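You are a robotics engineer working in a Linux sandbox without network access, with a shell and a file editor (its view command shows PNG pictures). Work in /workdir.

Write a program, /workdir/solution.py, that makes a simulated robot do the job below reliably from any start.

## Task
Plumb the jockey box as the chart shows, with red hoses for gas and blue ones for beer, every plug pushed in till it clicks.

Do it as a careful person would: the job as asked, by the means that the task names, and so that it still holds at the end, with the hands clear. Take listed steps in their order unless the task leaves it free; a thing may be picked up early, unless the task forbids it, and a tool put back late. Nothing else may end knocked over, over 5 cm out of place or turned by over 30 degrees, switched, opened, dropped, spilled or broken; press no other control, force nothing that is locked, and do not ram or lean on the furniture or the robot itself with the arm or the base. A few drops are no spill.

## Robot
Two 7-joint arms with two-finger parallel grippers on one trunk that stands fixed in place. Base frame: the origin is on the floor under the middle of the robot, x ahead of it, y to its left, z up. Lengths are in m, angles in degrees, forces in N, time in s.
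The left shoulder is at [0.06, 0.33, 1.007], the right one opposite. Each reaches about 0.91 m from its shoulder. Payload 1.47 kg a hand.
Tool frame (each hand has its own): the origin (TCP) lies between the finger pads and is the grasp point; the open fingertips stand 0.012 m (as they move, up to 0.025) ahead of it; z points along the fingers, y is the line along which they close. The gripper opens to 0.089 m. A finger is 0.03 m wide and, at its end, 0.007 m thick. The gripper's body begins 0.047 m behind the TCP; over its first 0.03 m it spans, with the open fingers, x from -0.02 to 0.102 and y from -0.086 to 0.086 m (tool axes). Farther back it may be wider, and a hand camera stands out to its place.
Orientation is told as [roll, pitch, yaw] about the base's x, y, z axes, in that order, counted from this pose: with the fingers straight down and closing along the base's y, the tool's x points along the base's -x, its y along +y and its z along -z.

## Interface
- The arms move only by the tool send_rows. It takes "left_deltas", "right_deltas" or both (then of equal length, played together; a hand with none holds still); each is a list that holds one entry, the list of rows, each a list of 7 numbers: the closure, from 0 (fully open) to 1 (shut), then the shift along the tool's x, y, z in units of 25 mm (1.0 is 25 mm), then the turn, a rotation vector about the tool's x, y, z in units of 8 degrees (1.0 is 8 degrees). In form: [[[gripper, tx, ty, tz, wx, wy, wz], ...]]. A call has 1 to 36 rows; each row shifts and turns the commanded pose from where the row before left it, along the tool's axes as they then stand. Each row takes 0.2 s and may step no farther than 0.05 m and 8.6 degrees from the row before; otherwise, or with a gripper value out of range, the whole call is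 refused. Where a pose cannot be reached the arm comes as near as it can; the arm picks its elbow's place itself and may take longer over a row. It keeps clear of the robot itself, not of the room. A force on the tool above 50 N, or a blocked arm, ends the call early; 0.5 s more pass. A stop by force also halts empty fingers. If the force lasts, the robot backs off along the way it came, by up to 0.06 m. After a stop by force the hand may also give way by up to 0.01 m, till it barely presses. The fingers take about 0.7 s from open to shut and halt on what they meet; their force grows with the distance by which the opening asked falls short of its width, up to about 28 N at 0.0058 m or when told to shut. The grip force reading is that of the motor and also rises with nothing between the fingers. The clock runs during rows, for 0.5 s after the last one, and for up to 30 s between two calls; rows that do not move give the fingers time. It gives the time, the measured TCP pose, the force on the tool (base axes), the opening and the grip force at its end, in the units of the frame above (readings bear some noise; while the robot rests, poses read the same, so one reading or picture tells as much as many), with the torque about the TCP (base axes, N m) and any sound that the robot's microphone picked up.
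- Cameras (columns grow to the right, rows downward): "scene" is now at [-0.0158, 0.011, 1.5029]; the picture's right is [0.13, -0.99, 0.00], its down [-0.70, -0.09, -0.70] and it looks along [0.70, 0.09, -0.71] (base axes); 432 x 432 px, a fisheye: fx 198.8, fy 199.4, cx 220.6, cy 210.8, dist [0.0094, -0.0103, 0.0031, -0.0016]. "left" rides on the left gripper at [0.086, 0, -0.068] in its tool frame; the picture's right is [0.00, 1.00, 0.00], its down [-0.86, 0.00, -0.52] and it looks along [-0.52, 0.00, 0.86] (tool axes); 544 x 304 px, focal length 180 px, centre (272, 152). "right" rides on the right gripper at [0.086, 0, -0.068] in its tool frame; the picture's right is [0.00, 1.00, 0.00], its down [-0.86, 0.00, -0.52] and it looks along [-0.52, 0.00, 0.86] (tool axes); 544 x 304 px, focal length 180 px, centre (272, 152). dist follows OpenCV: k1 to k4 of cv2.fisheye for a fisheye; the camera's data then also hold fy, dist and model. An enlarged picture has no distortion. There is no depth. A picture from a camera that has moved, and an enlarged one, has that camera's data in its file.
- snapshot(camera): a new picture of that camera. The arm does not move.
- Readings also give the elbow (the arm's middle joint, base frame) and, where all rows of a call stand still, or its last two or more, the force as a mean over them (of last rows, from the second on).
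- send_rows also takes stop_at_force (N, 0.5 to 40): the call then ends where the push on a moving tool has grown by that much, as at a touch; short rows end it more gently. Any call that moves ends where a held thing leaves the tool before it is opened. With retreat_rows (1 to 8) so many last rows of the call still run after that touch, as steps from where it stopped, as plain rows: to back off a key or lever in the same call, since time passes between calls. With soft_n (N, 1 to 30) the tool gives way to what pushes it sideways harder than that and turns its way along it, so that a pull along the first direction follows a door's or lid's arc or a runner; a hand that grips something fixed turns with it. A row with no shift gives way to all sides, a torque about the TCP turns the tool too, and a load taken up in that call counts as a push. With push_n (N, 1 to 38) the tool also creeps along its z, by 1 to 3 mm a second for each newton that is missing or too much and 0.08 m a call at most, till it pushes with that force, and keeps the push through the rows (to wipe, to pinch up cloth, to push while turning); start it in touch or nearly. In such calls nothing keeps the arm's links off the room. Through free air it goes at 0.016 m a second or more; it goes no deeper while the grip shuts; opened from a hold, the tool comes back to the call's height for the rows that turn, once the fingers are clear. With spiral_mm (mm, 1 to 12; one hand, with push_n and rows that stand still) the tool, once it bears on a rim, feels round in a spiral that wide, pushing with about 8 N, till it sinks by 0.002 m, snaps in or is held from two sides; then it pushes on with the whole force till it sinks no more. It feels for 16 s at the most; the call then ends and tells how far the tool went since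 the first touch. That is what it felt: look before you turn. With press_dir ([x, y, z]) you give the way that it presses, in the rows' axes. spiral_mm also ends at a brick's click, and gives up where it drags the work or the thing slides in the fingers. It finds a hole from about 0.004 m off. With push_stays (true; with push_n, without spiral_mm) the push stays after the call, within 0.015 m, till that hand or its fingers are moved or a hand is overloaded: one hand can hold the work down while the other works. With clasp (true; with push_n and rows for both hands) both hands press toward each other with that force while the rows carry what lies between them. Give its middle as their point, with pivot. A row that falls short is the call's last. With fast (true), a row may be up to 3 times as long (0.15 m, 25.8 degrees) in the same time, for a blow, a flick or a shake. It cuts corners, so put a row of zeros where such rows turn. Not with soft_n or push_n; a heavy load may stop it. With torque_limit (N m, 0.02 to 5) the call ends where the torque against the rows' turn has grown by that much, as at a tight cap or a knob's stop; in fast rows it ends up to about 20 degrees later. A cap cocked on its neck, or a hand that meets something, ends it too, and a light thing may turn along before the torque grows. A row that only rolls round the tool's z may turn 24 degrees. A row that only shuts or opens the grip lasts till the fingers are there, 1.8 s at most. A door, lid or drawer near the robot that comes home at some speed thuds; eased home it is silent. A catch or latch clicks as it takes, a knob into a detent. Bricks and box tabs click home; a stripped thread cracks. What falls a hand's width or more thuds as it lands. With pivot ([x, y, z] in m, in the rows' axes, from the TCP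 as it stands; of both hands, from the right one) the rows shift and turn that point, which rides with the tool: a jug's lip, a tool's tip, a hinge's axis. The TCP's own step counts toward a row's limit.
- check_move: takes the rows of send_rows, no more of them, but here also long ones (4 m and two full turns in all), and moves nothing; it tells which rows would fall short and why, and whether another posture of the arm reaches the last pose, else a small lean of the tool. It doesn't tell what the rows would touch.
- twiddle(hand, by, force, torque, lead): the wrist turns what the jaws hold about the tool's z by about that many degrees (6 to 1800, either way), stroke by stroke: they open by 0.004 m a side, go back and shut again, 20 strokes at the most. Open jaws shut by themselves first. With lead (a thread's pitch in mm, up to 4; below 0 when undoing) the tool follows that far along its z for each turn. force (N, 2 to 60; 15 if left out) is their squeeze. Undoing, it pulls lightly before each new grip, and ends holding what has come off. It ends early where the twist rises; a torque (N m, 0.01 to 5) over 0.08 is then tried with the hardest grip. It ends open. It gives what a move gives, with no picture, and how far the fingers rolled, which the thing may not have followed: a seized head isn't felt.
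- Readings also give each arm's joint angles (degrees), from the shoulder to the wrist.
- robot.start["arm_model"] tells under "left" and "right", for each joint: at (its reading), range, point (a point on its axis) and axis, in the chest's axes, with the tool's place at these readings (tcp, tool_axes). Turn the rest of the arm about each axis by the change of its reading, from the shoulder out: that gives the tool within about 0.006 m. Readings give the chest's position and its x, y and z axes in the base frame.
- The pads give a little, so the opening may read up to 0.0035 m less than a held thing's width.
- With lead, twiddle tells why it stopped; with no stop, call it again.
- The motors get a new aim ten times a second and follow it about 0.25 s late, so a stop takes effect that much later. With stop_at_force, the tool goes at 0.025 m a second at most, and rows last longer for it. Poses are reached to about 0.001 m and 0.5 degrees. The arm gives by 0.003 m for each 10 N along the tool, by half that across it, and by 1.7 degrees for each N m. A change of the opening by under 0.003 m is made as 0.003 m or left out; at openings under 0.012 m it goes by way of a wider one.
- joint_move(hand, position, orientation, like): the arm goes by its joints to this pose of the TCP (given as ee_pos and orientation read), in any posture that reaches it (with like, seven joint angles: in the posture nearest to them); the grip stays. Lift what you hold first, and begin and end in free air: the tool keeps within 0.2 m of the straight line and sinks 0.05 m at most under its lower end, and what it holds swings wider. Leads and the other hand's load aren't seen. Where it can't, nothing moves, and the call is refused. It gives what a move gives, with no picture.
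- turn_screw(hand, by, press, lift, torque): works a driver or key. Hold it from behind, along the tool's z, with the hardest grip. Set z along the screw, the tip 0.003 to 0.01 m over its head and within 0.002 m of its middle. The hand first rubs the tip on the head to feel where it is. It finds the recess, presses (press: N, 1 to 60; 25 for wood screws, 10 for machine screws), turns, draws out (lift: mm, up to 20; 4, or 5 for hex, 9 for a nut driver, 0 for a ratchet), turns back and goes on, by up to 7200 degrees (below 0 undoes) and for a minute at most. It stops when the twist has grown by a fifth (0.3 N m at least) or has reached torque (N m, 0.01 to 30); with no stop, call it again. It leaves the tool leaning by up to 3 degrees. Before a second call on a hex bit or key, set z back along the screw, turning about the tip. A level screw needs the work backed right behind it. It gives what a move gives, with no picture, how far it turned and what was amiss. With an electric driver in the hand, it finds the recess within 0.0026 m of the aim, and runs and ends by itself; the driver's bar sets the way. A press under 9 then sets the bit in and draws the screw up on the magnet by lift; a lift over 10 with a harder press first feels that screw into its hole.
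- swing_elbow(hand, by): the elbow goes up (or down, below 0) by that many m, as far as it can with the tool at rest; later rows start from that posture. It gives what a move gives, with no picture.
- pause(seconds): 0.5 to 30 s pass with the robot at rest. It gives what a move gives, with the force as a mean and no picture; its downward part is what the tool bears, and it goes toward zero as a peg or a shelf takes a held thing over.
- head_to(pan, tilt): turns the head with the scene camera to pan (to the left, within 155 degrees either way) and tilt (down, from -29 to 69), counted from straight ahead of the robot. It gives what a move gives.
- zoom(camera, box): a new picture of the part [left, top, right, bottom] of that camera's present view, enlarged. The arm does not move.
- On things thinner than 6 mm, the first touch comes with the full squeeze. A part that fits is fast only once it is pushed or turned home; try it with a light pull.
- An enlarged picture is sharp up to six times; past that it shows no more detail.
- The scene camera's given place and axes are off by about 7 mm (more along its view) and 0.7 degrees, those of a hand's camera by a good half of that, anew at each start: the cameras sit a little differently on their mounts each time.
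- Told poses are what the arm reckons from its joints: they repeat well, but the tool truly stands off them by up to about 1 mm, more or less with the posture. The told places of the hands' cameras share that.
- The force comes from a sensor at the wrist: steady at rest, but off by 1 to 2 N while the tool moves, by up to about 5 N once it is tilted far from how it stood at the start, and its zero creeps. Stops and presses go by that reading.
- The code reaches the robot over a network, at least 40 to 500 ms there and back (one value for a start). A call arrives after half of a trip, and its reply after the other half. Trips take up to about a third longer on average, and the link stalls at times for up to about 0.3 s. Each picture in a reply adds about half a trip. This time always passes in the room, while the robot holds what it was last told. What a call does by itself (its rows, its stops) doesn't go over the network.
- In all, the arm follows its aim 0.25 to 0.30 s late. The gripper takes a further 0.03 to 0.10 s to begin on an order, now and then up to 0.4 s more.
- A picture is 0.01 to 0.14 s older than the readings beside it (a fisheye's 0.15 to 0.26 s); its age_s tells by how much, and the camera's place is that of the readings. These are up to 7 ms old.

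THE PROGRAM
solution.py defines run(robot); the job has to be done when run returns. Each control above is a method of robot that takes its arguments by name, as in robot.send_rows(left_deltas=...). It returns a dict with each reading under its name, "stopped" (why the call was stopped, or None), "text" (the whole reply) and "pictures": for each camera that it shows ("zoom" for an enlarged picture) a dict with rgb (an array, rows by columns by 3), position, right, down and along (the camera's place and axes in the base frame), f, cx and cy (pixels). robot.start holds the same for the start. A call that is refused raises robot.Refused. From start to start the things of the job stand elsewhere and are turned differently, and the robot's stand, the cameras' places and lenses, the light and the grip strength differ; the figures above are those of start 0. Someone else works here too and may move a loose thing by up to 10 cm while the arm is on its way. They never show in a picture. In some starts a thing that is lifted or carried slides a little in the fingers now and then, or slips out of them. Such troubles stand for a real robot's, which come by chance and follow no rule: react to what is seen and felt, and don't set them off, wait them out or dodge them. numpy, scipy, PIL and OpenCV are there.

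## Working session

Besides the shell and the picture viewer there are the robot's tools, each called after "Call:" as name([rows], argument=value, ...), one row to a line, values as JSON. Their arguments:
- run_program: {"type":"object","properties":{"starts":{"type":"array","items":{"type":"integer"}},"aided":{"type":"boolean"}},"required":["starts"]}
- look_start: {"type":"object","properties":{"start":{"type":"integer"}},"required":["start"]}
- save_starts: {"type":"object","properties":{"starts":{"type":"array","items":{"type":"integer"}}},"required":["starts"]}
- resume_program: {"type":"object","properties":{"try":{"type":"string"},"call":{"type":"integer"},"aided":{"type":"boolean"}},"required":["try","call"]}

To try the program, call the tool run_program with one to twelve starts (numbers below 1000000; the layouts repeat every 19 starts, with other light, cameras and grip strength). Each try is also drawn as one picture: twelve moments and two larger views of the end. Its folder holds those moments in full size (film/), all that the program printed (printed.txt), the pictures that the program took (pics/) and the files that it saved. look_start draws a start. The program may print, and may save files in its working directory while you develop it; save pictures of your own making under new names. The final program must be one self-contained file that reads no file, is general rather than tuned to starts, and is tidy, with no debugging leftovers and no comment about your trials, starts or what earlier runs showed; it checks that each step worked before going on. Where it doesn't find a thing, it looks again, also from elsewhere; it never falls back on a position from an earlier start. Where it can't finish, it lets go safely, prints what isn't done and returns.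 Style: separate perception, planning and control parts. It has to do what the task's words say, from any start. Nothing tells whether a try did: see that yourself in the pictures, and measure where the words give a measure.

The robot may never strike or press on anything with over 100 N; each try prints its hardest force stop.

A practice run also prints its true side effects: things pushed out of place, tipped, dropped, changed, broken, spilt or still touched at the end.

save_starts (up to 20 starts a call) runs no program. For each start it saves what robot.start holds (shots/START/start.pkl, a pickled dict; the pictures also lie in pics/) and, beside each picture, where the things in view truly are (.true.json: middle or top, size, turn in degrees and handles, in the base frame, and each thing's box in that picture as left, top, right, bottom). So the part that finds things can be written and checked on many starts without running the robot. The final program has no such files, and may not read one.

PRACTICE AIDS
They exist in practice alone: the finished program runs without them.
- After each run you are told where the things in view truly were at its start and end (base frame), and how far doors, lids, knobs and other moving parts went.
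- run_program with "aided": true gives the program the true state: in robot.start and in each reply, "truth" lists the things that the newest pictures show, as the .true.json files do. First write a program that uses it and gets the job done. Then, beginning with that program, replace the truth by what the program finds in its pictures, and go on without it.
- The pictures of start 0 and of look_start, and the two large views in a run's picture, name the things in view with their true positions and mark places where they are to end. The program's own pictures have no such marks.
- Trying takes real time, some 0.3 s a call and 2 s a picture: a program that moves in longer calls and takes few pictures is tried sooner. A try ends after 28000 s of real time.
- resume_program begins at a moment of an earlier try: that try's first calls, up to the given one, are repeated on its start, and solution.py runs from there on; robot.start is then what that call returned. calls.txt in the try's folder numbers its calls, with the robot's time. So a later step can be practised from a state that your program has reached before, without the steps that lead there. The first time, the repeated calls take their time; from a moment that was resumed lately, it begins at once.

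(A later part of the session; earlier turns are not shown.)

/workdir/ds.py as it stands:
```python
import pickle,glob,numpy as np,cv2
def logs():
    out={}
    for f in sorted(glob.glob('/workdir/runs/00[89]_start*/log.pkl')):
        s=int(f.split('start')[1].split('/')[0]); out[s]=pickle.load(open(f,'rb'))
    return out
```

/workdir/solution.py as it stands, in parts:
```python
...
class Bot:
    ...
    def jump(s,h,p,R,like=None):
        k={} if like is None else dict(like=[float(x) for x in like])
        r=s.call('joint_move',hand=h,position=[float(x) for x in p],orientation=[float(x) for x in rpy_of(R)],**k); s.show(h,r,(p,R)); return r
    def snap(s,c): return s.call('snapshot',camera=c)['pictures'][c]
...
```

View /workdir/v/a.png

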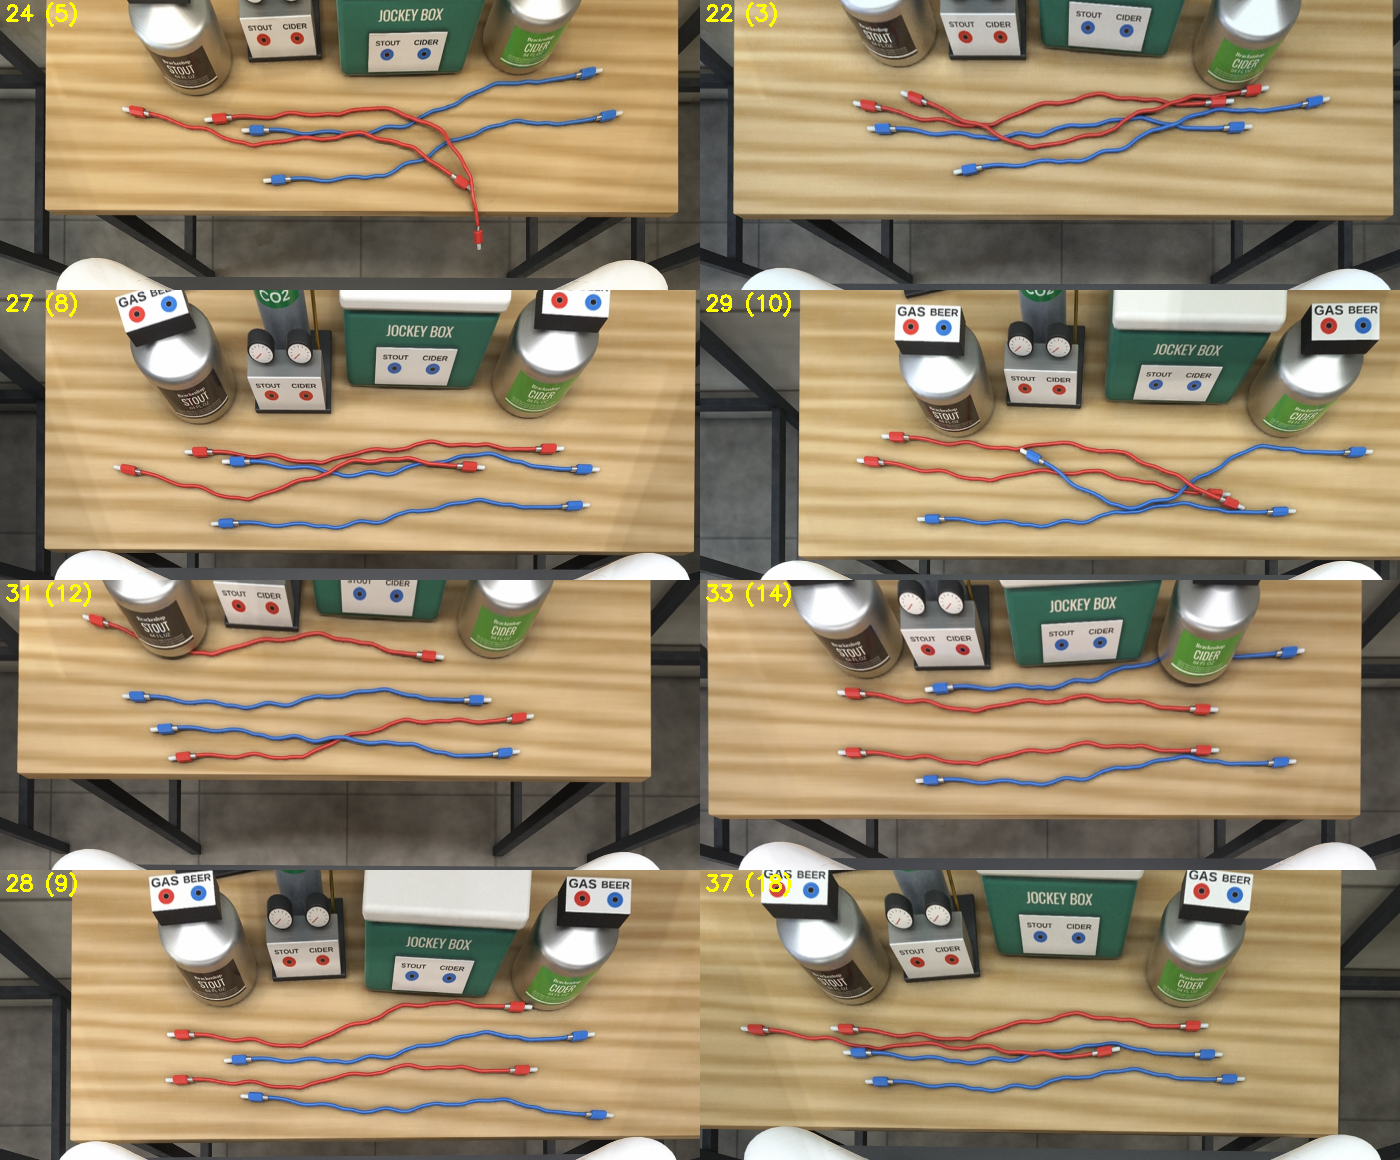

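View /workdir/v/b.png

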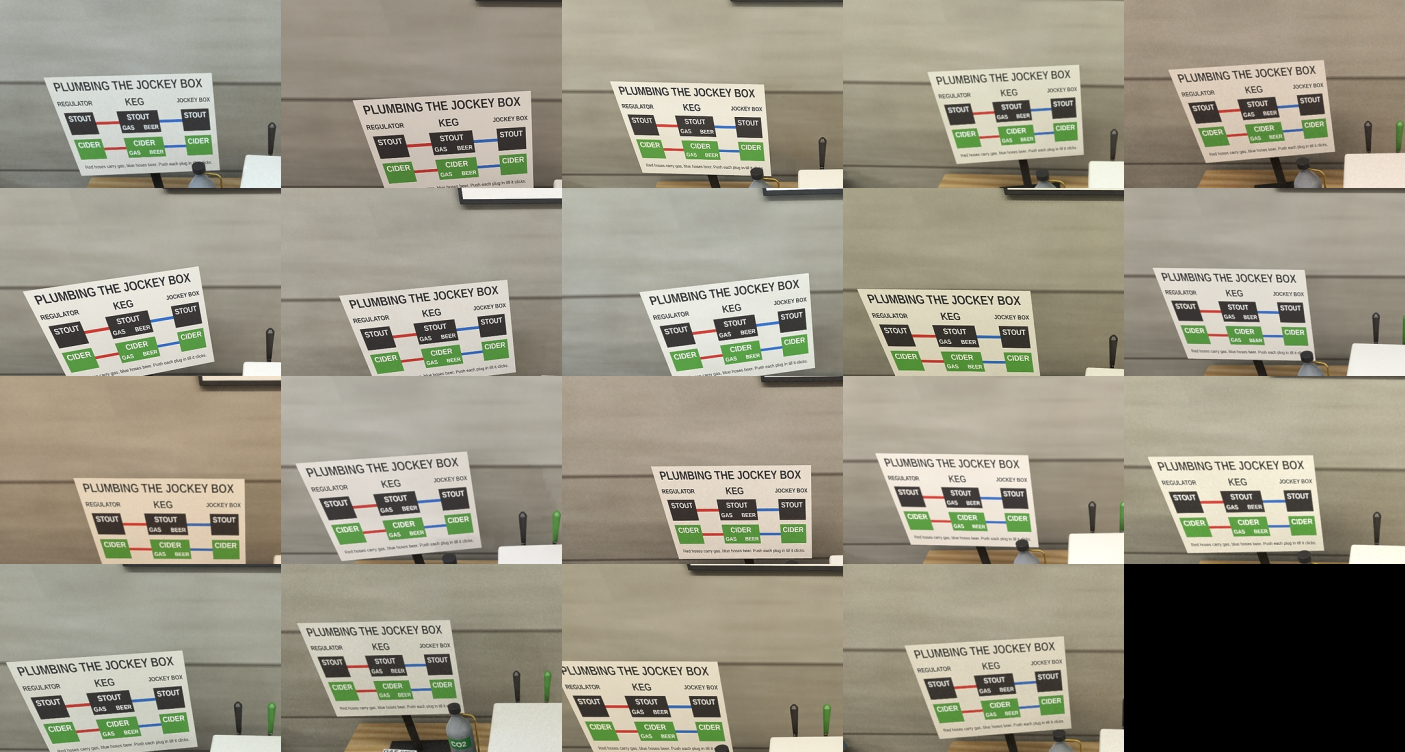

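```bash
cd /workdir; mkdir -p src; cat > src/0_head.py <<'E'
"""Plumb the jockey box: regulator -red- keg GAS and keg BEER -blue- jockey box, for stout and cider.

The file has four parts: perception (pictures to sockets, plugs and hoses), planning (what to
take, with which hand, along which way), control (moves and force work) and the job itself.
All lengths are in metres and all places in the robot's base frame.
"""
import itertools
from dataclasses import dataclass, field

import cv2
import numpy as np
from scipy import ndimage, optimize, sparse
from scipy.sparse import csgraph
from scipy.spatial import cKDTree
from scipy.spatial.transform import Rotation

HANDS = ("left", "right")
SIDE = {"left": 1.0, "right": -1.0}
COLOURS = ("red", "blue")
UP = np.array([0.0, 0.0, 1.0])

# A plug along its axis, counted from the front face of its body.
STEM_END, BODY_END, FERRULE_END = 0.016, -0.030, -0.039
STEM_RADIUS, BODY_RADIUS, FERRULE_RADIUS = 0.004, 0.0085, 0.0055
HOSE_RADIUS, HOSE_LENGTH = 0.004, 0.660

# For each kind of fixture: the colours of its two sockets, their spacing and their height.
KINDS = {
    "regulator": (("red", "red"), 0.064, 0.052),
    "box": (("blue", "blue"), 0.070, 0.052),
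    "keg": (("red", "blue"), 0.055, 0.166),
}
RING_RADIUS = 0.013
KEG_RADIUS = 0.073


class Trouble(Exception):
    """A step did not work out; the robot is free to try again."""


def unit(v):
    v = np.asarray(v, float)
    return v / (np.linalg.norm(v, axis=-1, keepdims=True) + 1e-12)


def heading(angle):
    """The level unit vector at this angle from straight ahead."""
    return np.array([np.cos(angle), np.sin(angle), 0.0])


def bearing(v):
    return float(np.arctan2(v[1], v[0]))


def wrap(angle):
    return (angle + np.pi) % (2 * np.pi) - np.pi


def turn(rotvec):
    return Rotation.from_rotvec(rotvec).as_matrix()


def rotvec_of(matrix):
    return Rotation.from_matrix(matrix).as_rotvec()


def arc_lengths(points):
    return np.r_[0.0, np.cumsum(np.linalg.norm(np.diff(points, axis=0), axis=1))]


def ramp(x, low, high):
    return np.clip((x - low) / (high - low), 0.0, 1.0)

E
cat > src/1_perception.py <<'E'

# ======================================================================================
# Perception
# ======================================================================================

@dataclass
class View:
    """A pinhole picture; the columns of `axes` are its right, down and along directions."""
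    rgb: np.ndarray
    position: np.ndarray
    axes: np.ndarray
    f: float
    centre: np.ndarray

    @classmethod
    def of(cls, picture):
        axes = np.column_stack([picture["right"], picture["down"], picture["along"]])
        return cls(picture["rgb"], np.array(picture["position"], float),
                   Rotation.from_matrix(axes).as_matrix(), picture["f"],
                   np.array([picture["cx"], picture["cy"]]) - 0.5)

    def corrected(self, offset):
        """The same picture with the camera shifted and turned on its mount."""
        return View(self.rgb, self.position + self.axes @ offset[:3], self.axes @ turn(offset[3:]),
                    self.f, self.centre)

    def project(self, points):
        local = (np.asarray(points) - self.position) @ self.axes
        return self.centre + self.f * local[..., :2] / np.maximum(local[..., 2:], 1e-3)

    def ray(self, pixels):
        flat = (np.asarray(pixels, float) - self.centre) / self.f
        return unit(np.concatenate([flat, np.ones_like(flat[..., :1])], -1) @ self.axes.T)

    def on_plane(self, pixels, point, normal):
        ray = self.ray(pixels)
        return self.position + ray * (((point - self.position) @ normal) / (ray @ normal))[..., None]

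    def at_height(self, pixels, height):
        return self.on_plane(pixels, height * UP, UP)


def sample(image, pixels):
    """The image's values at these (column, row) places; zero outside of it."""
    pixels = np.asarray(pixels)
    return ndimage.map_coordinates(image, [pixels[..., 1], pixels[..., 0]], order=1, mode="constant")


def top_view(views, height, x_range, y_range, step):
    """Join pictures from one place into a map of the level plane at this height (ahead is up)."""
    position = views[0].position
    shape = (int((x_range[1] - x_range[0]) / step), int((y_range[1] - y_range[0]) / step))
    top = View(None, position, np.array([[0.0, -1, 0], [-1, 0, 0], [0, 0, -1]]),
               (position[2] - height) / step,
               np.array([y_range[1] - position[1], x_range[1] - position[0]]) / step)
    total, weight = np.zeros(shape + (3,), np.float32), np.full(shape, 1e-6, np.float32)

    def lens(view):
        return np.array([[view.f, 0, view.centre[0]], [0, view.f, view.centre[1]], [0, 0, 1]])

    for view in views:
        mapping = lens(view) @ view.axes.T @ top.axes @ np.linalg.inv(lens(top))
        inside = np.pad(np.ones(np.subtract(view.rgb.shape[:2], 2), np.uint8), 1)
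        fade = np.minimum(cv2.distanceTransform(inside, cv2.DIST_C, 3), 12)
        flags = cv2.INTER_LINEAR | cv2.WARP_INVERSE_MAP
        share = cv2.warpPerspective(fade, mapping, shape[::-1], flags=flags)
        total += share[..., None] * cv2.warpPerspective(view.rgb, mapping, shape[::-1], flags=flags)
        weight += share
    top.rgb = (total / weight[..., None]).astype(np.uint8)
    return top


def channels(rgb):
    return np.moveaxis(cv2.GaussianBlur(rgb.astype(np.float32), (0, 0), 0.7) + 10, -1, 0)


def colour_map(rgb, colour):
    """How surely each pixel has the colour of the red or the blue parts, from 0 to 1."""
    r, g, b = channels(rgb)
    if colour == "red":
        return ramp(np.log(r / g) - np.abs(np.log(g / b)), 0.15, 0.55) * ramp(r - g, 15, 40)
    return ramp(np.log(b / r), 0.15, 0.55) * ramp(np.log(b / g), 0.05, 0.25) * ramp(b - r, 10, 35)


def white_map(rgb, table_colour):
    """How surely each pixel has the pale grey of a plug's stem rather than the table's colour."""
    r, g, b = channels(rgb)
    table = np.asarray(table_colour, float) + 10
    paler = np.log(b / r) - np.log(table[2] / table[0])
    coloured = colour_map(rgb, "red") + colour_map(rgb, "blue")
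    return ramp(paler, 0.12, 0.32) * ramp(g / table[1], 0.35, 0.6) * (1 - np.minimum(coloured, 1))


# ---- Sockets and fixtures ------------------------------------------------------------

@dataclass
class Ring:
    colour: str
    pixel: np.ndarray
    width: float


def find_rings(view):
    """The free sockets in a picture: coloured discs with a dark hole in the middle."""
    rings = []
    for colour in COLOURS:
        level = colour_map(view.rgb, colour)
        r, g, b = channels(view.rgb)
        chroma = r - g if colour == "red" else b - r
        outlines, _ = cv2.findContours((level > 0.5).astype(np.uint8), cv2.RETR_CCOMP, cv2.CHAIN_APPROX_NONE)
        for outline in outlines:
            if len(outline) < 24 or cv2.contourArea(outline, True) > 0:
                continue
            middle, sizes, angle = cv2.fitEllipse(outline)
            if not 0.3 * max(sizes) < min(sizes) or not max(sizes) < 200:
                continue
            spin = turn([0, 0, np.radians(angle)])[:2, :2]

            def radius(pixels):
                return np.linalg.norm((pixels - middle) @ spin / (np.array(sizes) / 2), axis=-1)

            if np.percentile(np.abs(radius(outline[:, 0]) - 1), 90) > 0.05 + 1.2 / min(sizes):
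                continue
            span = np.arange(-int(max(sizes) / 2), int(max(sizes) / 2) + 1)
            pixels = np.round(middle) + np.stack(np.meshgrid(span, span), -1).reshape(-1, 2)
            away, value = radius(pixels), sample(chroma, pixels)
            band, core = value[(away > 0.6) & (away < 0.85)], value[away < 0.25]
            if not len(core) or np.mean(core) > 0.55 * np.median(band) or np.percentile(band, 10) < 0.5 * np.median(band):
                continue
            hole = ramp(value / np.median(band), 0.85, 0.35) * (away < 0.7)
            rings.append(Ring(colour, hole @ pixels / hole.sum(), max(sizes) + 1))
    return rings


@dataclass
class Fixture:
    """A keg, the regulator or the jockey box, placed by its two sockets."""
    kind: str
    points: np.ndarray
    drinks: tuple = ()

    @property
    def colours(self):
        return KINDS[self.kind][0]

    @property
    def middle(self):
        return self.points.mean(0)

    @property
    def back(self):
        """The level direction from its front to its back."""
        return unit(np.cross(self.points[0] - self.points[1], UP))

    @property
    def inward(self):
        """The direction in which a plug goes in."""
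        return -UP if self.kind == "keg" else self.back


def find_fixtures(view):
    """Pair the rings up into fixtures; the table's height follows from the rings' spacing."""
    rings = find_rings(view)
    best = None
    for table in np.arange(0.55, 0.95, 0.004):
        pairs = []
        for kind, (colours, spacing, height) in KINDS.items():
            for pair in itertools.permutations(rings, 2):
                if (pair[0].colour, pair[1].colour) != colours:
                    continue
                points = view.at_height([ring.pixel for ring in pair], table + height)
                error = np.linalg.norm(points[0] - points[1]) / spacing - 1
                if abs(error) < 0.1 and (kind == "keg" or points[0, 1] > points[1, 1]):
                    pairs.append((error ** 2, Fixture(kind, points)))
        cost = sum(error - 0.01 for error, _ in pairs)
        if best is None or cost < best[0]:
            best = (cost, table, [fixture for _, fixture in pairs])
    return best[2], best[1]


def match_rings(view, fixtures, reach):
    """Which ring in the picture is which socket, as (fixture number, socket number, pixel)."""
    rings, matches = find_rings(view), []
    for number, fixture in enumerate(fixtures):
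        for index, point in enumerate(fixture.points):
            scale = view.f / max((point - view.position) @ view.axes[:, 2], 1e-3)
            for ring in rings:
                if (ring.colour == fixture.colours[index] and 0.7 < ring.width / (2 * RING_RADIUS * scale) < 1.9
                        and np.linalg.norm(ring.pixel - view.project(point)) < reach * scale):
                    matches.append((number, index, ring.pixel))
    return matches


def adjust(sightings, fixtures):
    """Find the sockets and how each camera sits on its mount, from rings seen in many pictures.

    A sighting is (camera, view, fixture number, socket number, pixel). The fixtures are moved
    to the best places; the cameras' offsets are returned.
    """
    cameras = ("scene",) + HANDS
    spread = np.array([[0.008] * 3 + [0.012] * 3] + [[0.004] * 3 + [0.007] * 3] * 2).ravel()
    first = np.array([fixture.points for fixture in fixtures])

    def errors(x):
        offsets = dict(zip(cameras, (x[:18] * spread).reshape(3, 6)))
        points = first + 0.03 * x[18:].reshape(first.shape)
        out = [0.4 * x]
        for camera, view, number, index, pixel in sightings:
            view = view.corrected(offsets[camera])
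            point = points[number, index]
            depth = (point - view.position) @ view.axes[:, 2]
            out.append((view.project(point) - pixel) / view.f * depth / 0.001)
        return np.concatenate(out)

    x = optimize.least_squares(errors, np.zeros(18 + first.size), loss="soft_l1", max_nfev=30).x
    for fixture, points in zip(fixtures, first + 0.03 * x[18:].reshape(first.shape)):
        fixture.points = points
    return dict(zip(cameras, (x[:18] * spread).reshape(3, 6)))


def lettering(ink):
    """A word's ink, cut to its extent and brought to a fixed size and contrast."""
    rows, columns = np.flatnonzero(ink.mean(1) > 0.08), np.flatnonzero(ink.mean(0) > 0.05)
    if not len(rows) or not len(columns):
        return np.zeros(16 * 72)
    word = cv2.resize(ink[rows[0]:rows[-1] + 1, columns[0]:columns[-1] + 1], (72, 16), interpolation=cv2.INTER_AREA)
    word = cv2.GaussianBlur(word, (0, 0), 1.0).ravel()
    return unit(word - word.mean())


def reads_cider(view, fixture, index):
    """Positive where the word over this socket is CIDER, negative where it is STOUT."""
    right = np.cross(fixture.back, UP)
    across, above = np.meshgrid(np.arange(-0.029, 0.029, 0.0004), np.arange(0.036, 0.015, -0.0004))
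    points = fixture.points[index] + across[..., None] * right + above[..., None] * UP
    patch = sample(view.rgb.mean(-1).astype(np.float32), view.project(points))
    seen = lettering(ramp(patch / max(np.percentile(patch, 80), 1), 0.85, 0.45).astype(np.float32))
    scores = []
    for word in ("CIDER", "STOUT"):
        ink = np.zeros((80, 260), np.uint8)
        cv2.putText(ink, word, (10, 60), cv2.FONT_HERSHEY_SIMPLEX, 2, 255, 7)
        scores.append(seen @ lettering(ink.astype(np.float32) / 255))
    return scores[0] - scores[1]


def greenness(view, keg):
    """The share of green on a keg's label; the chart and the labels show cider in green."""
    facing = bearing(view.position - keg.middle)
    points = [keg.middle + KEG_RADIUS * heading(facing + angle) - depth * UP
              for angle in np.linspace(-0.7, 0.7, 15) for depth in np.linspace(0.085, 0.145, 8)]
    r, g, b = (sample(channel, view.project(points)) for channel in channels(view.rgb))
    return float(np.mean((g > 1.1 * r) & (g > 1.3 * b)))


# ---- The table and the plugs ---------------------------------------------------------

def find_table(top, height, fixtures):
    """The table's colour and its outline (a convex polygon)."""
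    front = np.mean([fixture.middle for fixture in fixtures], 0)
    spots = np.array([[front[0] - x, front[1] + y, height]
                      for x in np.linspace(0.08, 0.2, 10) for y in np.linspace(-0.3, 0.3, 30)])
    r, g, b = channels(top.rgb)
    colour = np.array([np.median(sample(channel, top.project(spots))) for channel in (r, g, b)])
    like = (np.abs(np.log(b / r * colour[0] / colour[2])) < 0.2) & (g > 0.6 * colour[1])
    like = cv2.morphologyEx(like.astype(np.uint8), cv2.MORPH_OPEN, np.ones((9, 9)))
    like = cv2.morphologyEx(like, cv2.MORPH_CLOSE, np.ones((25, 25)))
    outlines, _ = cv2.findContours(like, cv2.RETR_EXTERNAL, cv2.CHAIN_APPROX_SIMPLE)
    hull = cv2.convexHull(max(outlines, key=cv2.contourArea))[:, 0]
    return colour - 10, top.at_height(hull, height)[:, :2]


@dataclass(eq=False)
class Plug:
    """A loose plug: the middle of its body's front face and the direction of its stem."""
    colour: str
    face: np.ndarray
    axis: np.ndarray
    score: float = 0.0

    def at(self, distance):
        return self.face + distance * self.axis


def plug_pattern():
    """Where a lying plug shows which colours, as (along, across) points around its body's middle."""
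    def patch(along, across):
        return np.stack(np.meshgrid(np.subtract(along, BODY_END / 2), across), -1).reshape(-1, 2)

    body_run = np.linspace(BODY_END + 0.003, -0.002, 7)
    return {
        "core": patch(body_run, [-0.003, 0, 0.003]),
        "flank": patch(body_run, [-0.0065, 0.0065]),
        "beside": patch(body_run, [-0.0125, 0.0125]),
        "stem": patch(np.linspace(0.004, STEM_END - 0.002, 5), [-0.002, 0, 0.002]),
        "ferrule": patch([BODY_END - 0.004, BODY_END - 0.006], [-0.002, 0, 0.002]),
        "hose": patch(np.linspace(FERRULE_END - 0.014, FERRULE_END - 0.004, 4), [-0.0015, 0.0015]),
    }


def find_plugs(top, height, colour, table_colour):
    """The lying plugs of one colour in a top view, the clearest first."""
    level, white = colour_map(top.rgb, colour), white_map(top.rgb, table_colour)
    step = (top.position[2] - height) / top.f
    pattern = plug_pattern()

    def score(poses):
        cos, sin = np.cos(poses[:, 2:]), np.sin(poses[:, 2:])

        def mean(image, part):
            along, across = pattern[part].T / step
            return sample(image, np.stack([poses[:, :1] + along * cos - across * sin,
                                           poses[:, 1:2] + along * sin + across * cos], -1)).mean(1)

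        return (0.2 * mean(level, "core") + 0.25 * mean(level, "flank") - 0.1 * mean(level, "beside")
                + 0.3 * mean(white, "stem") + 0.15 * (1 - mean(level, "ferrule")) + 0.1 * mean(level, "hose"))

    size = int(0.013 / step) | 1
    thick = cv2.blur(level, (size, size)) > 0.8
    stride = max(1, round(0.002 / step))
    spots = np.argwhere(thick[::stride, ::stride])[:, ::-1] * stride
    if not len(spots):
        return []
    angles = np.radians(np.arange(0, 360, 15))
    poses = np.column_stack([np.repeat(spots, len(angles), 0), np.tile(angles, len(spots))])
    scores, plugs = score(poses), []
    nudges = np.array(list(itertools.product((-1, 0, 1), repeat=3))) * [0.001 / step, 0.001 / step, 0.06]
    while scores.max() > 0.6 and len(plugs) < 10:
        pose = poses[scores.argmax()]
        scores[np.linalg.norm(poses[:, :2] - pose[:2], axis=1) < 0.014 / step] = 0
        for scale in (1, 1, 1, 0.5, 0.5, 0.25):
            near = pose + scale * nudges
            pose = near[score(near).argmax()]
        middle, ahead = top.at_height([pose[:2], pose[:2] + heading(pose[2])[:2]], height)
        axis = unit(ahead - middle)
        plugs.append(Plug(colour, middle - BODY_END / 2 * axis, axis, float(score(pose[None])[0])))
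    return sorted(plugs, key=lambda plug: -plug.score)

E
cat > mk.py <<'E'
import glob,sys,re
# mk.py [final|dev|<extra file>]: join the parts
mode=sys.argv[1] if len(sys.argv)>1 else 'dev'
src=''.join(open(f).read() for f in sorted(glob.glob('/workdir/src/*.py')))
open('/workdir/sol.py','w').write(src)
if mode=='final':
    src=''.join(l for l in src.splitlines(True) if '#DEV' not in l)
    open('/workdir/solution.py','w').write(src.rstrip()+'\n')
elif mode!='lib':
    extra=open('/workdir/devtail.py').read()
    if mode!='dev': extra+=open(mode).read()
    open('/workdir/solution.py','w').write(src+extra)
E
python3 mk.py lib; cat > t1.py <<'E'
from ds import *; from sol import *; import time
L=logs()
for s,l in L.items():
    t0=time.time()
    views=[View.of(t) for t in l['tiles']]
    truth={}
    for t in l['tiles']:
        for th in t['truth']: truth[(th['name'],tuple(th['centre']))]=th
    top=top_view(views,0.7485,(0.1,1.0),(-0.8,0.85),0.001)
    fx,h=find_fixtures(top)
    col,poly=find_table(top,0.74,fx)
    out=f'{s} h{h:.3f} '+' '.join(f"{f.kind[0]}:{np.linalg.norm(np.diff(f.points,axis=0))*1000:.0f}"+(f"g{greenness(top,f):.1f}" if f.kind=='keg' else f"[{reads_cider(top,f,0):.2f},{reads_cider(top,f,1):.2f}]") for f in sorted(fx,key=lambda f:-f.middle[1]))
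    out+=f' x0={poly[:,0].min():.2f}'
    for c in COLOURS:
        P=find_plugs(top,0.7485,c,col)
        T=np.array([k[1] for k in truth if k[0]==c+' hose plug'])
        out+=' | '+' '.join(f"{p.score:.2f}"+('' if np.linalg.norm(T-p.at(-0.0115),axis=1).min()<0.035 else '*') for p in P)
    print(out,f'{time.time()-t0:.1f}s',[(k[0][6:9],th['tilt'],k[1][2]) for k,th in truth.items() if 'keg' in k[0] and k[1][2]>0.824])
E
python3 t1.py
```

```text
22 h0.742 k:53g0.0 r:65[-0.81,0.87] b:72[-0.75,0.89] k:53g0.6 x0=0.28 | 1.00 1.00 1.00 0.95 0.77* 0.77* 0.76* 0.75* 0.74* 0.74* | 1.00 1.00 1.00 1.00 0.78* 0.78* 0.78* 0.77* 0.76* 0.62* 0.8s []
23 h0.730 k:54g0.0 r:66[-0.82,0.86] b:72[-0.87,0.84] k:53g0.6 x0=0.19 | 1.00 1.00 1.00 1.00 0.79* 0.76* 0.76* 0.75* 0.75* 0.74* | 1.00 1.00 1.00 1.00 0.79* 0.76* 0.76* 0.76* 0.75* 0.75* 0.6s []
24 h0.710 k:54g0.0 r:66[-0.87,0.86] b:72[-0.80,0.89] k:53g0.6 x0=0.29 | 1.00 0.99 0.93* 0.81 0.76* 0.76* 0.74* | 1.00 1.00 0.99 0.98 0.76* 0.74* 0.7s []
25 h0.722 k:54g0.0 r:66[-0.65,0.81] b:72[-0.74,0.88] k:53g0.7 x0=0.31 | 1.00 1.00 1.00 0.99 0.81* 0.79* 0.76* 0.75* 0.75* 0.75* | 1.00 1.00 1.00 0.99 0.80* 0.77* 0.76* 0.76* 0.75* 0.71* 0.7s []
26 h0.726 k:53g0.0 r:66[-0.53,0.84] b:73[-0.75,0.80] k:54g0.6 x0=0.35 | 1.00 1.00 1.00 0.99 0.77* 0.77* 0.76* 0.76* 0.75* 0.75* | 1.00 1.00 1.00 1.00 0.75* 0.75* 0.74* 0.74* 0.73* 0.7s []
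27 h0.730 k:53g0.0 r:65[-0.87,0.80] b:73[-0.90,0.85] k:54g0.7 x0=0.20 | 1.00 1.00 1.00 1.00 0.76* 0.76* 0.76* 0.75* 0.74* 0.73* | 1.00 1.00 1.00 1.00 0.77* 0.77* 0.76* 0.76* 0.76* 0.76* 0.7s []
28 h0.714 k:53g0.0 r:65[-0.82,0.85] b:72[-0.84,0.88] k:54g0.6 x0=0.18 | 1.00 1.00 1.00 1.00 0.77* 0.76* 0.76* 0.75* 0.75* | 1.00 1.00 1.00 1.00 0.78* 0.77* 0.77* 0.76* 0.7s []
29 h0.730 k:52g0.0 r:65[-0.83,0.87] b:73[-0.88,0.88] k:55g0.5 x0=0.18 | 1.00 0.99 0.99 0.91 0.75* 0.75* 0.75* 0.74* 0.74* | 1.00 1.00 1.00 1.00 0.77* 0.77* 0.76* 0.75* 0.75* 0.75* 0.6s []
30 h0.722 k:54g0.0 r:66[-0.87,0.89] b:72[-0.82,0.89] k:53g0.6 x0=0.18 | 1.00 1.00 1.00 1.00 0.75* 0.75* 0.74* | 1.00 1.00 1.00 0.99 0.75* 0.74* 0.64* 0.5s []
31 h0.710 k:54g0.0 r:66[-0.58,0.86] b:72[-0.44,0.85] k:53g0.7 x0=0.32 | 1.00 1.00 0.99 0.96 0.79* 0.79* 0.79* 0.77* 0.75* 0.74* | 1.00 1.00 0.99 0.99 0.79* 0.78* 0.76* 0.75* 0.6s []
32 h0.718 k:53g0.0 r:65[-0.67,0.81] b:73[-0.73,0.89] k:54g0.4 x0=0.19 | 1.00 1.00 1.00 1.00 0.77* 0.77* 0.76* 0.76* 0.75* 0.74* | 0.99 0.99 0.99 0.98 0.6s []
33 h0.738 k:53g0.0 r:65[-0.39,0.88] b:72[-0.68,0.84] k:54g0.7 x0=0.24 | 1.00 1.00 1.00 1.00 0.82* 0.81* 0.79* 0.77* 0.76* 0.75* | 1.00 1.00 1.00 1.00 0.80* 0.77* 0.77* 0.77* 0.6s []
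34 h0.714 k:53g0.0 r:65[-0.83,0.81] b:73[-0.80,0.84] k:54g0.5 x0=0.25 | 1.00 1.00 1.00 1.00 0.77* 0.77* 0.77* 0.76* 0.76* | 1.00 1.00 1.00 0.98 0.76* 0.75* 0.74* 0.74* 0.62* 0.6s []
35 h0.714 k:53g0.0 r:65[-0.74,0.85] b:72[-0.32,0.85] k:54g0.4 x0=0.33 | 1.00 1.00 0.99 0.99 0.79* 0.77* 0.77* 0.75* | 1.00 1.00 0.99 0.99 0.78* 0.77* 0.76* 0.6s []
36 h0.730 k:54g0.0 r:66[-0.29,0.84] b:72[-0.43,0.84] k:53g0.6 x0=0.24 | 1.00 1.00 1.00 1.00 0.76* 0.76* 0.75* 0.75* 0.74* | 1.00 1.00 1.00 1.00 0.76* 0.76* 0.74* 0.73* 0.6s []
37 h0.730 k:53g0.0 r:66[-0.75,0.91] b:72[-0.76,0.88] k:54g0.8 x0=0.19 | 1.00 1.00 1.00 0.99 0.76* 0.75* 0.75* 0.75* 0.74* 0.74* | 1.00 1.00 1.00 1.00 0.77* 0.77* 0.77* 0.76* 0.76* 0.75* 0.6s []
38 h0.738 k:53g0.0 r:66[-0.47,0.88] b:72[-0.82,0.86] k:54g0.7 x0=0.40 | 1.00 0.99 0.99 0.99 0.76* 0.76* 0.75* 0.75* 0.74* 0.70* | 1.00 1.00 1.00 1.00 0.77* 0.76* 0.75* 0.75* 0.74* 0.7s []
39 h0.718 k:55g0.0 r:66[-0.38,0.83] b:72[-0.80,0.89] k:53g0.6 x0=0.24 | 1.00 1.00 0.99 0.98 0.77* 0.75* 0.75* 0.75* 0.74* 0.74* | 1.00 1.00 0.99 0.99 0.75* 0.6s []
40 h0.718 k:54g0.0 r:66[-0.42,0.85] b:73[-0.58,0.88] k:54g0.5 x0=0.29 | 1.00 1.00 0.99 0.99 0.77* 0.76* 0.75* 0.75* 0.74* | 1.00 1.00 1.00 0.99 0.76* 0.75* 0.75* 0.74* 0.6s []
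```

```bash
cd /workdir; cat > src/2_hoses.py <<'E'

# ---- Hoses ---------------------------------------------------------------------------

@dataclass(eq=False)
class Socket:
    fixture: Fixture
    index: int
    filled: bool = False

    @property
    def point(self):
        return self.fixture.points[self.index]

    @property
    def colour(self):
        return self.fixture.colours[self.index]

    @property
    def drink(self):
        return self.fixture.drinks[self.index]

    @property
    def on_keg(self):
        return self.fixture.kind == "keg"

    def at(self, distance):
        return self.point + distance * self.fixture.inward

    def __str__(self):
        return f"the {self.colour} {self.drink} socket of the {self.fixture.kind}"


@dataclass(eq=False)
class Hose:
    """A traced hose; an end is a Plug, a filled Socket or None where it runs out of sight."""
    colour: str
    ends: tuple
    path: np.ndarray

    def other(self, end):
        return self.ends[1] if end is self.ends[0] else self.ends[0]

    def path_from(self, end):
        return self.path if end is self.ends[0] else self.path[::-1]


def centre_lines(rgb, level):
    """Points on the middle lines of the tubes in a colour map, with their directions."""
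    shaded = level * rgb.max(-1) / max(np.percentile(rgb.max(-1)[level > 0.5], 70), 1)
    dx, dy, dxx, dxy, dyy = (ndimage.gaussian_filter(shaded, 2.2, order=order)
                             for order in ((0, 1), (1, 0), (0, 2), (1, 1), (2, 0)))
    rows, columns = np.nonzero(level > 0.5)
    dx, dy, dxx, dxy, dyy = (d[rows, columns] for d in (dx, dy, dxx, dxy, dyy))
    along = 0.5 * np.arctan2(2 * dxy, dxx - dyy)
    bulge = np.hypot((dxx - dyy) / 2, dxy) - (dxx + dyy) / 2
    across = np.column_stack([-np.sin(along), np.cos(along)])
    shift = (dx * across[:, 0] + dy * across[:, 1]) / np.maximum(bulge, 1e-6)
    crest = (bulge > 0.015) & (np.abs(shift) < 0.75) & (np.abs(dxx + dyy) < 1.5 * bulge)
    points = (np.column_stack([columns, rows]) + shift[:, None] * across)[crest]
    tree, free, kept = cKDTree(points), np.ones(len(points), bool), []
    for i in np.argsort(-bulge[crest]):
        if free[i]:
            kept.append(i)
            free[tree.query_ball_point(points[i], 2.5)] = False
    return points[kept], along[crest][kept]


class Tracer:
    """Finds the smoothest ways along the hoses of one colour in a top view of 1 mm a pixel."""

    def __init__(self, top, table, colour, covered, ends):
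        self.top, self.table, self.colour, self.ends = top, table, colour, ends
        level = colour_map(top.rgb, colour)
        bodies = np.zeros(level.shape, np.uint8)
        for end in ends:
            line = np.round(top.project([end.at(-0.004), end.at(BODY_END + 0.004)])).astype(int)
            cv2.line(bodies, tuple(line[0]), tuple(line[1]), 1, 19)
        points, angles = centre_lines(top.rgb, level * (1 - bodies))
        self.count = len(points)
        roots = np.array([top.project(end.at(FERRULE_END)) for end in ends])
        outward = np.array([bearing(top.project(end.at(FERRULE_END - 0.01)) - root) for end, root in zip(ends, roots)])
        self.points = np.vstack([points, points, roots, roots])
        angles = np.r_[angles, angles + np.pi, outward, outward + np.pi]
        passable = np.maximum(level, 0.9 * np.maximum(covered, bodies))
        self.links, self.costs = self.link(angles, cv2.dilate(passable, np.ones((2, 2))))

    def link(self, angles, passable):
        """Join points that a hose could run through one after the other; bends and gaps cost."""
        pairs = cKDTree(self.points).query_pairs(190, output_type="ndarray")
        start, stop = np.vstack([pairs, pairs[:, ::-1]]).T
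        chord = self.points[stop] - self.points[start]
        length, direction = np.linalg.norm(chord, axis=1), np.arctan2(chord[:, 1], chord[:, 0])
        first, last = wrap(angles[start] - direction), wrap(angles[stop] - direction)
        good = (length > 5) & (np.abs(first) < 0.7) & (np.abs(last) < 0.7)
        start, stop, chord, length, first, last = (a[good] for a in (start, stop, chord, length, first, last))
        steps = np.linspace(0.03, 0.97, 20)[:, None]
        gap = 1 - sample(passable, self.points[start][:, None] + steps * chord[:, None]).mean(1)
        costs = (40 * (first ** 2 + first * last + last ** 2) / length + 0.3 * gap * length
                 + 0.002 * length + 0.03 * np.maximum(length - 16, 0))
        good = gap * length < 40
        return np.array([start[good], stop[good]]), costs[good]

    def trace(self, first, second, taken):
        """The way from one end to another (or as far as it goes), avoiding points already taken."""
        size = len(self.points)
        span = np.linalg.norm(np.subtract(*self.points[self.links]), axis=1)
        graph = sparse.csr_matrix((self.costs + 0.05 * span * taken[self.links[1]], self.links), (size, size))
        source = 2 * self.count + first
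        costs, before = csgraph.dijkstra(graph, indices=source, return_predecessors=True)
        if second is None:
            run = np.zeros(size)
            for node in np.argsort(costs)[1:np.isfinite(costs).sum()]:
                run[node] = run[before[node]] + np.linalg.norm(self.points[node] - self.points[before[node]])
            node = int(np.argmax(np.where(run < 1000 * HOSE_LENGTH, 0.05 * run - costs, -np.inf)))
        else:
            node = 2 * self.count + len(self.ends) + second
        cost, nodes = costs[node], [node]
        while before[nodes[-1]] >= 0:
            nodes.append(before[nodes[-1]])
        pixels = self.points[nodes[::-1]]
        run = arc_lengths(pixels)
        even = np.linspace(0, run[-1], int(run[-1] / 2) + 2)
        return cost, np.column_stack([np.interp(even, run, pixels[:, k]) for k in (0, 1)])

    def hose(self, first, second, pixels):
        """Lift a way into space: a hose comes down to the table some way from a socket."""
        ends = (self.ends[first], None if second is None else self.ends[second])
        run, heights = arc_lengths(pixels) / 1000, np.full(len(pixels), self.table + HOSE_RADIUS)
        for end, distance in zip(ends, (run, run[-1] - run)):
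            if isinstance(end, Socket):
                heights += (end.point[2] - self.table) * (1 + np.cos(np.pi * ramp(distance, 0, 0.16))) / 2
        rays = self.top.ray(pixels)
        return Hose(self.colour, ends, self.top.position + rays * ((heights - self.top.position[2]) / rays[:, 2])[:, None])

    def explain(self, pairs, whole):
        """Trace these pairs of ends; the cost says how badly they explain the picture."""
        taken, total, hoses = np.zeros(len(self.points), bool), 0.0, []
        distance = np.full(len(self.points), np.inf)
        for first, second in pairs:
            cost, pixels = self.trace(first, second, taken)
            hose = self.hose(first, second, pixels)
            excess = arc_lengths(hose.path)[-1] - HOSE_LENGTH
            if second is None:
                total += 6 - 20 * min(excess, 0)
            else:
                spread = 0.008 + 0.008 * sum(isinstance(end, Socket) for end in hose.ends)
                total += 3 * np.log1p((excess / spread) ** 2 / 2) + 30 * abs(excess)
            total += min(cost, 60)
            distance = np.minimum(distance, cKDTree(pixels).query(self.points)[0])
            taken = distance < 3
            hoses.append(hose)
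        return total + whole * 0.15 * np.sum(distance[:self.count] > 6), hoses


def pairings(ends, hoses):
    """All ways to share these ends out among at most so many hoses."""
    if not ends:
        yield []
    elif hoses:
        for mate in ends[1:] + [None]:
            for rest in pairings([end for end in ends[1:] if end != mate], hoses - 1):
                yield [(ends[0], mate)] + rest


def trace_hoses(top, table, colour, covered, ends, count):
    """The `count` unfinished hoses of one colour, and by how much no other pairing explains them."""
    if not ends:
        return [], 0.0
    tracer = Tracer(top, table, colour, covered, ends)
    results = []
    for pairs in pairings(list(range(len(ends))), count):
        if not any(second is not None and isinstance(ends[first], Socket) and isinstance(ends[second], Socket)
                   for first, second in pairs):
            results.append(min((tracer.explain(order, count == 2) for order in itertools.permutations(pairs)),
                               key=lambda result: result[0]))
    results.sort(key=lambda result: result[0])
    return results[0][1], results[1][0] - results[0][0] if len(results) > 1 else np.inf


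@dataclass
class Survey:
    """What lies on the table: loose plugs, unfinished hoses and every spot that shows a hose."""
    plugs: list
    hoses: list
    certainty: dict
    clutter: np.ndarray

    def hose_of(self, end):
        return next((hose for hose in self.hoses if any(end is other for other in hose.ends)), None)


def blank_out(top, points, radius):
    """A mask of the top view that covers what stands at these points."""
    mask = np.zeros(top.rgb.shape[:2], np.uint8)
    for point in points:
        scale = top.f / (top.position[2] - point[2])
        cv2.circle(mask, tuple(np.round(top.project(point)).astype(int)), int(radius * scale), 1, -1)
    return mask


def survey_table(top, table, table_colour, sockets):
    """Read the loose plugs and the unfinished hoses from a top view of the whole table."""
    rgb = top.rgb.copy()
    rgb[blank_out(top, [socket.point for socket in sockets], RING_RADIUS + 0.003) > 0] = 0
    rgb[blank_out(top, [socket.at(-0.02) for socket in sockets if socket.filled], 0.012) > 0] = 0
    top = View(rgb, top.position, top.axes, top.f, top.centre)
    masks = {}
    for colour in COLOURS:
        mask = (colour_map(rgb, colour) > 0.5).astype(np.uint8)
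        masks[colour] = mask & ~cv2.dilate(cv2.morphologyEx(mask, cv2.MORPH_OPEN, np.ones((40, 40))), np.ones((31, 31)))
        rgb[mask > masks[colour]] = 0
    kegs = {id(socket.fixture): socket.fixture.middle for socket in sockets if socket.on_keg}.values()
    hidden = blank_out(top, [np.r_[keg[:2], table + rise] for keg in kegs for rise in (0, 0.05, 0.1)], KEG_RADIUS)
    survey = Survey([], [], {}, top.at_height(np.argwhere((masks["red"] | masks["blue"])[::2, ::2])[:, ::-1] * 2,
                                               table + HOSE_RADIUS))
    for colour, other in zip(COLOURS, COLOURS[::-1]):
        filled = [socket for socket in sockets if socket.filled and socket.colour == colour]
        done = {socket.drink for socket in filled if socket.on_keg}
        plugs = find_plugs(top, table + BODY_RADIUS, colour, table_colour)[:4 - len(filled)]
        plugs = [plug for plug in plugs if plug.score > 0.76]
        covered = np.maximum(hidden, cv2.dilate(masks[other], np.ones((5, 5))))
        ends = [socket for socket in filled if socket.drink not in done] + plugs
        hoses, survey.certainty[colour] = trace_hoses(top, table, colour, covered, ends, 2 - len(done))
        survey.plugs += plugs
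        survey.hoses += hoses
    return survey

E
python3 mk.py lib; cat > viz.py <<'E'
import cv2,numpy as np
def draw_survey(top,sv,scale=0.55,text=''):
    a=top.rgb[:,:,::-1].copy()
    cols=[(0,255,255),(255,0,255),(0,255,0),(255,255,255)]
    for h,c in zip(sv.hoses,cols):
        cv2.polylines(a,[np.round(top.project(h.path)).astype(np.int32)],False,c,2)
    for p in sv.plugs:
        u=np.round(top.project([p.at(-0.03),p.at(0.03)])).astype(int); cv2.arrowedLine(a,tuple(u[0]),tuple(u[1]),(0,0,0),2)
    a=a[200:,100:-100]
    a=cv2.resize(a,None,fx=scale,fy=scale,interpolation=cv2.INTER_AREA)
    cv2.putText(a,text,(5,20),0,0.6,(0,255,255),2)
    return a
def sheet(ims,cols,out):
    ims=list(ims)
    while len(ims)%cols: ims.append(ims[0]*0)
    cv2.imwrite(out,np.vstack([np.hstack(ims[i:i+cols]) for i in range(0,len(ims),cols)]))
E
cat > t2.py <<'E'
from ds import *; from sol import *; import time; from viz import *
L=logs(); ims=[]
for s,l in L.items():
    t0=time.time()
    views=[View.of(t) for t in l['tiles']]
    top=top_view(views,0.7485,(0.1,1.0),(-0.8,0.85),0.001)
    fx,h=find_fixtures(top)
    for f in fx:
        f.points=top.at_height(top.project(f.points),0.74+KINDS[f.kind][2]); f.drinks=('a','b')
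    col,poly=find_table(top,0.74,fx)
    sv=survey_table(top,0.74,col,[Socket(f,i) for f in fx for i in (0,1)])
    print(s,s%19,[round(arc_lengths(h.path)[-1],3) for h in sv.hoses],{k:round(v,1) for k,v in sv.certainty.items()},len(sv.plugs),f'{time.time()-t0:.1f}s')
    if s%19 in (1,3,5,8,10,12,14,18): ims.append(draw_survey(top,sv,0.5,str(s%19)))
sheet(ims,2,'v/a.png')
E
python3 t2.py | sed 's/np.float64//g'
```

```text
22 3 [(0.672), (0.671), (0.671), (0.671)] {'red': (21.7), 'blue': (37.6)} 8 1.3s
23 4 [(0.66), (0.665), (0.662), (0.658)] {'red': (251.6), 'blue': (257.4)} 8 1.1s
24 5 [(0.64), (0.0), (0.639), (0.64)] {'red': (11.0), 'blue': (240.2)} 8 1.1s
25 6 [(0.652), (0.652), (0.65), (0.652)] {'red': (255.5), 'blue': (149.1)} 8 1.1s
26 7 [(0.653), (0.653), (0.656), (0.655)] {'red': (257.3), 'blue': (150.0)} 8 1.1s
27 8 [(0.659), (0.661), (0.66), (0.66)] {'red': (46.7), 'blue': (255.3)} 8 1.1s
28 9 [(0.643), (0.645), (0.646), (0.649)] {'red': (250.0), 'blue': (253.0)} 8 1.1s
29 10 [(0.652), (0.651), (0.657), (0.663)] {'red': (15.3), 'blue': (44.7)} 8 1.1s
30 11 [(0.648), (0.651), (0.651), (0.649)] {'red': (12.5), 'blue': (29.7)} 8 1.0s
31 12 [(0.639), (0.641), (0.64), (0.641)] {'red': (234.8), 'blue': (249.8)} 8 1.1s
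32 13 [(0.646), (0.648), (0.65), (0.649)] {'red': (147.2), 'blue': (253.1)} 8 1.2s
33 14 [(0.662), (0.662), (0.663), (0.662)] {'red': (258.7), 'blue': (243.3)} 8 1.1s
34 15 [(0.644), (0.642), (0.646), (0.647)] {'red': (249.6), 'blue': (26.4)} 8 1.1s
35 16 [(0.641), (0.642), (0.644), (0.644)] {'red': (248.0), 'blue': (45.4)} 8 1.1s
36 17 [(0.658), (0.659), (0.657), (0.659)] {'red': (52.5), 'blue': (257.6)} 8 1.1s
37 18 [(0.66), (0.659), (0.659), (0.66)] {'red': (48.0), 'blue': (256.7)} 8 1.1s
38 0 [(0.661), (0.663), (0.66), (0.664)] {'red': (260.2), 'blue': (258.9)} 8 1.0s
39 1 [(0.646), (0.647), (0.649), (0.647)] {'red': (25.1), 'blue': (250.2)} 8 1.0s
40 2 [(0.649), (0.648), (0.648), (0.649)] {'red': (252.3), 'blue': (248.8)} 8 1.1s
```

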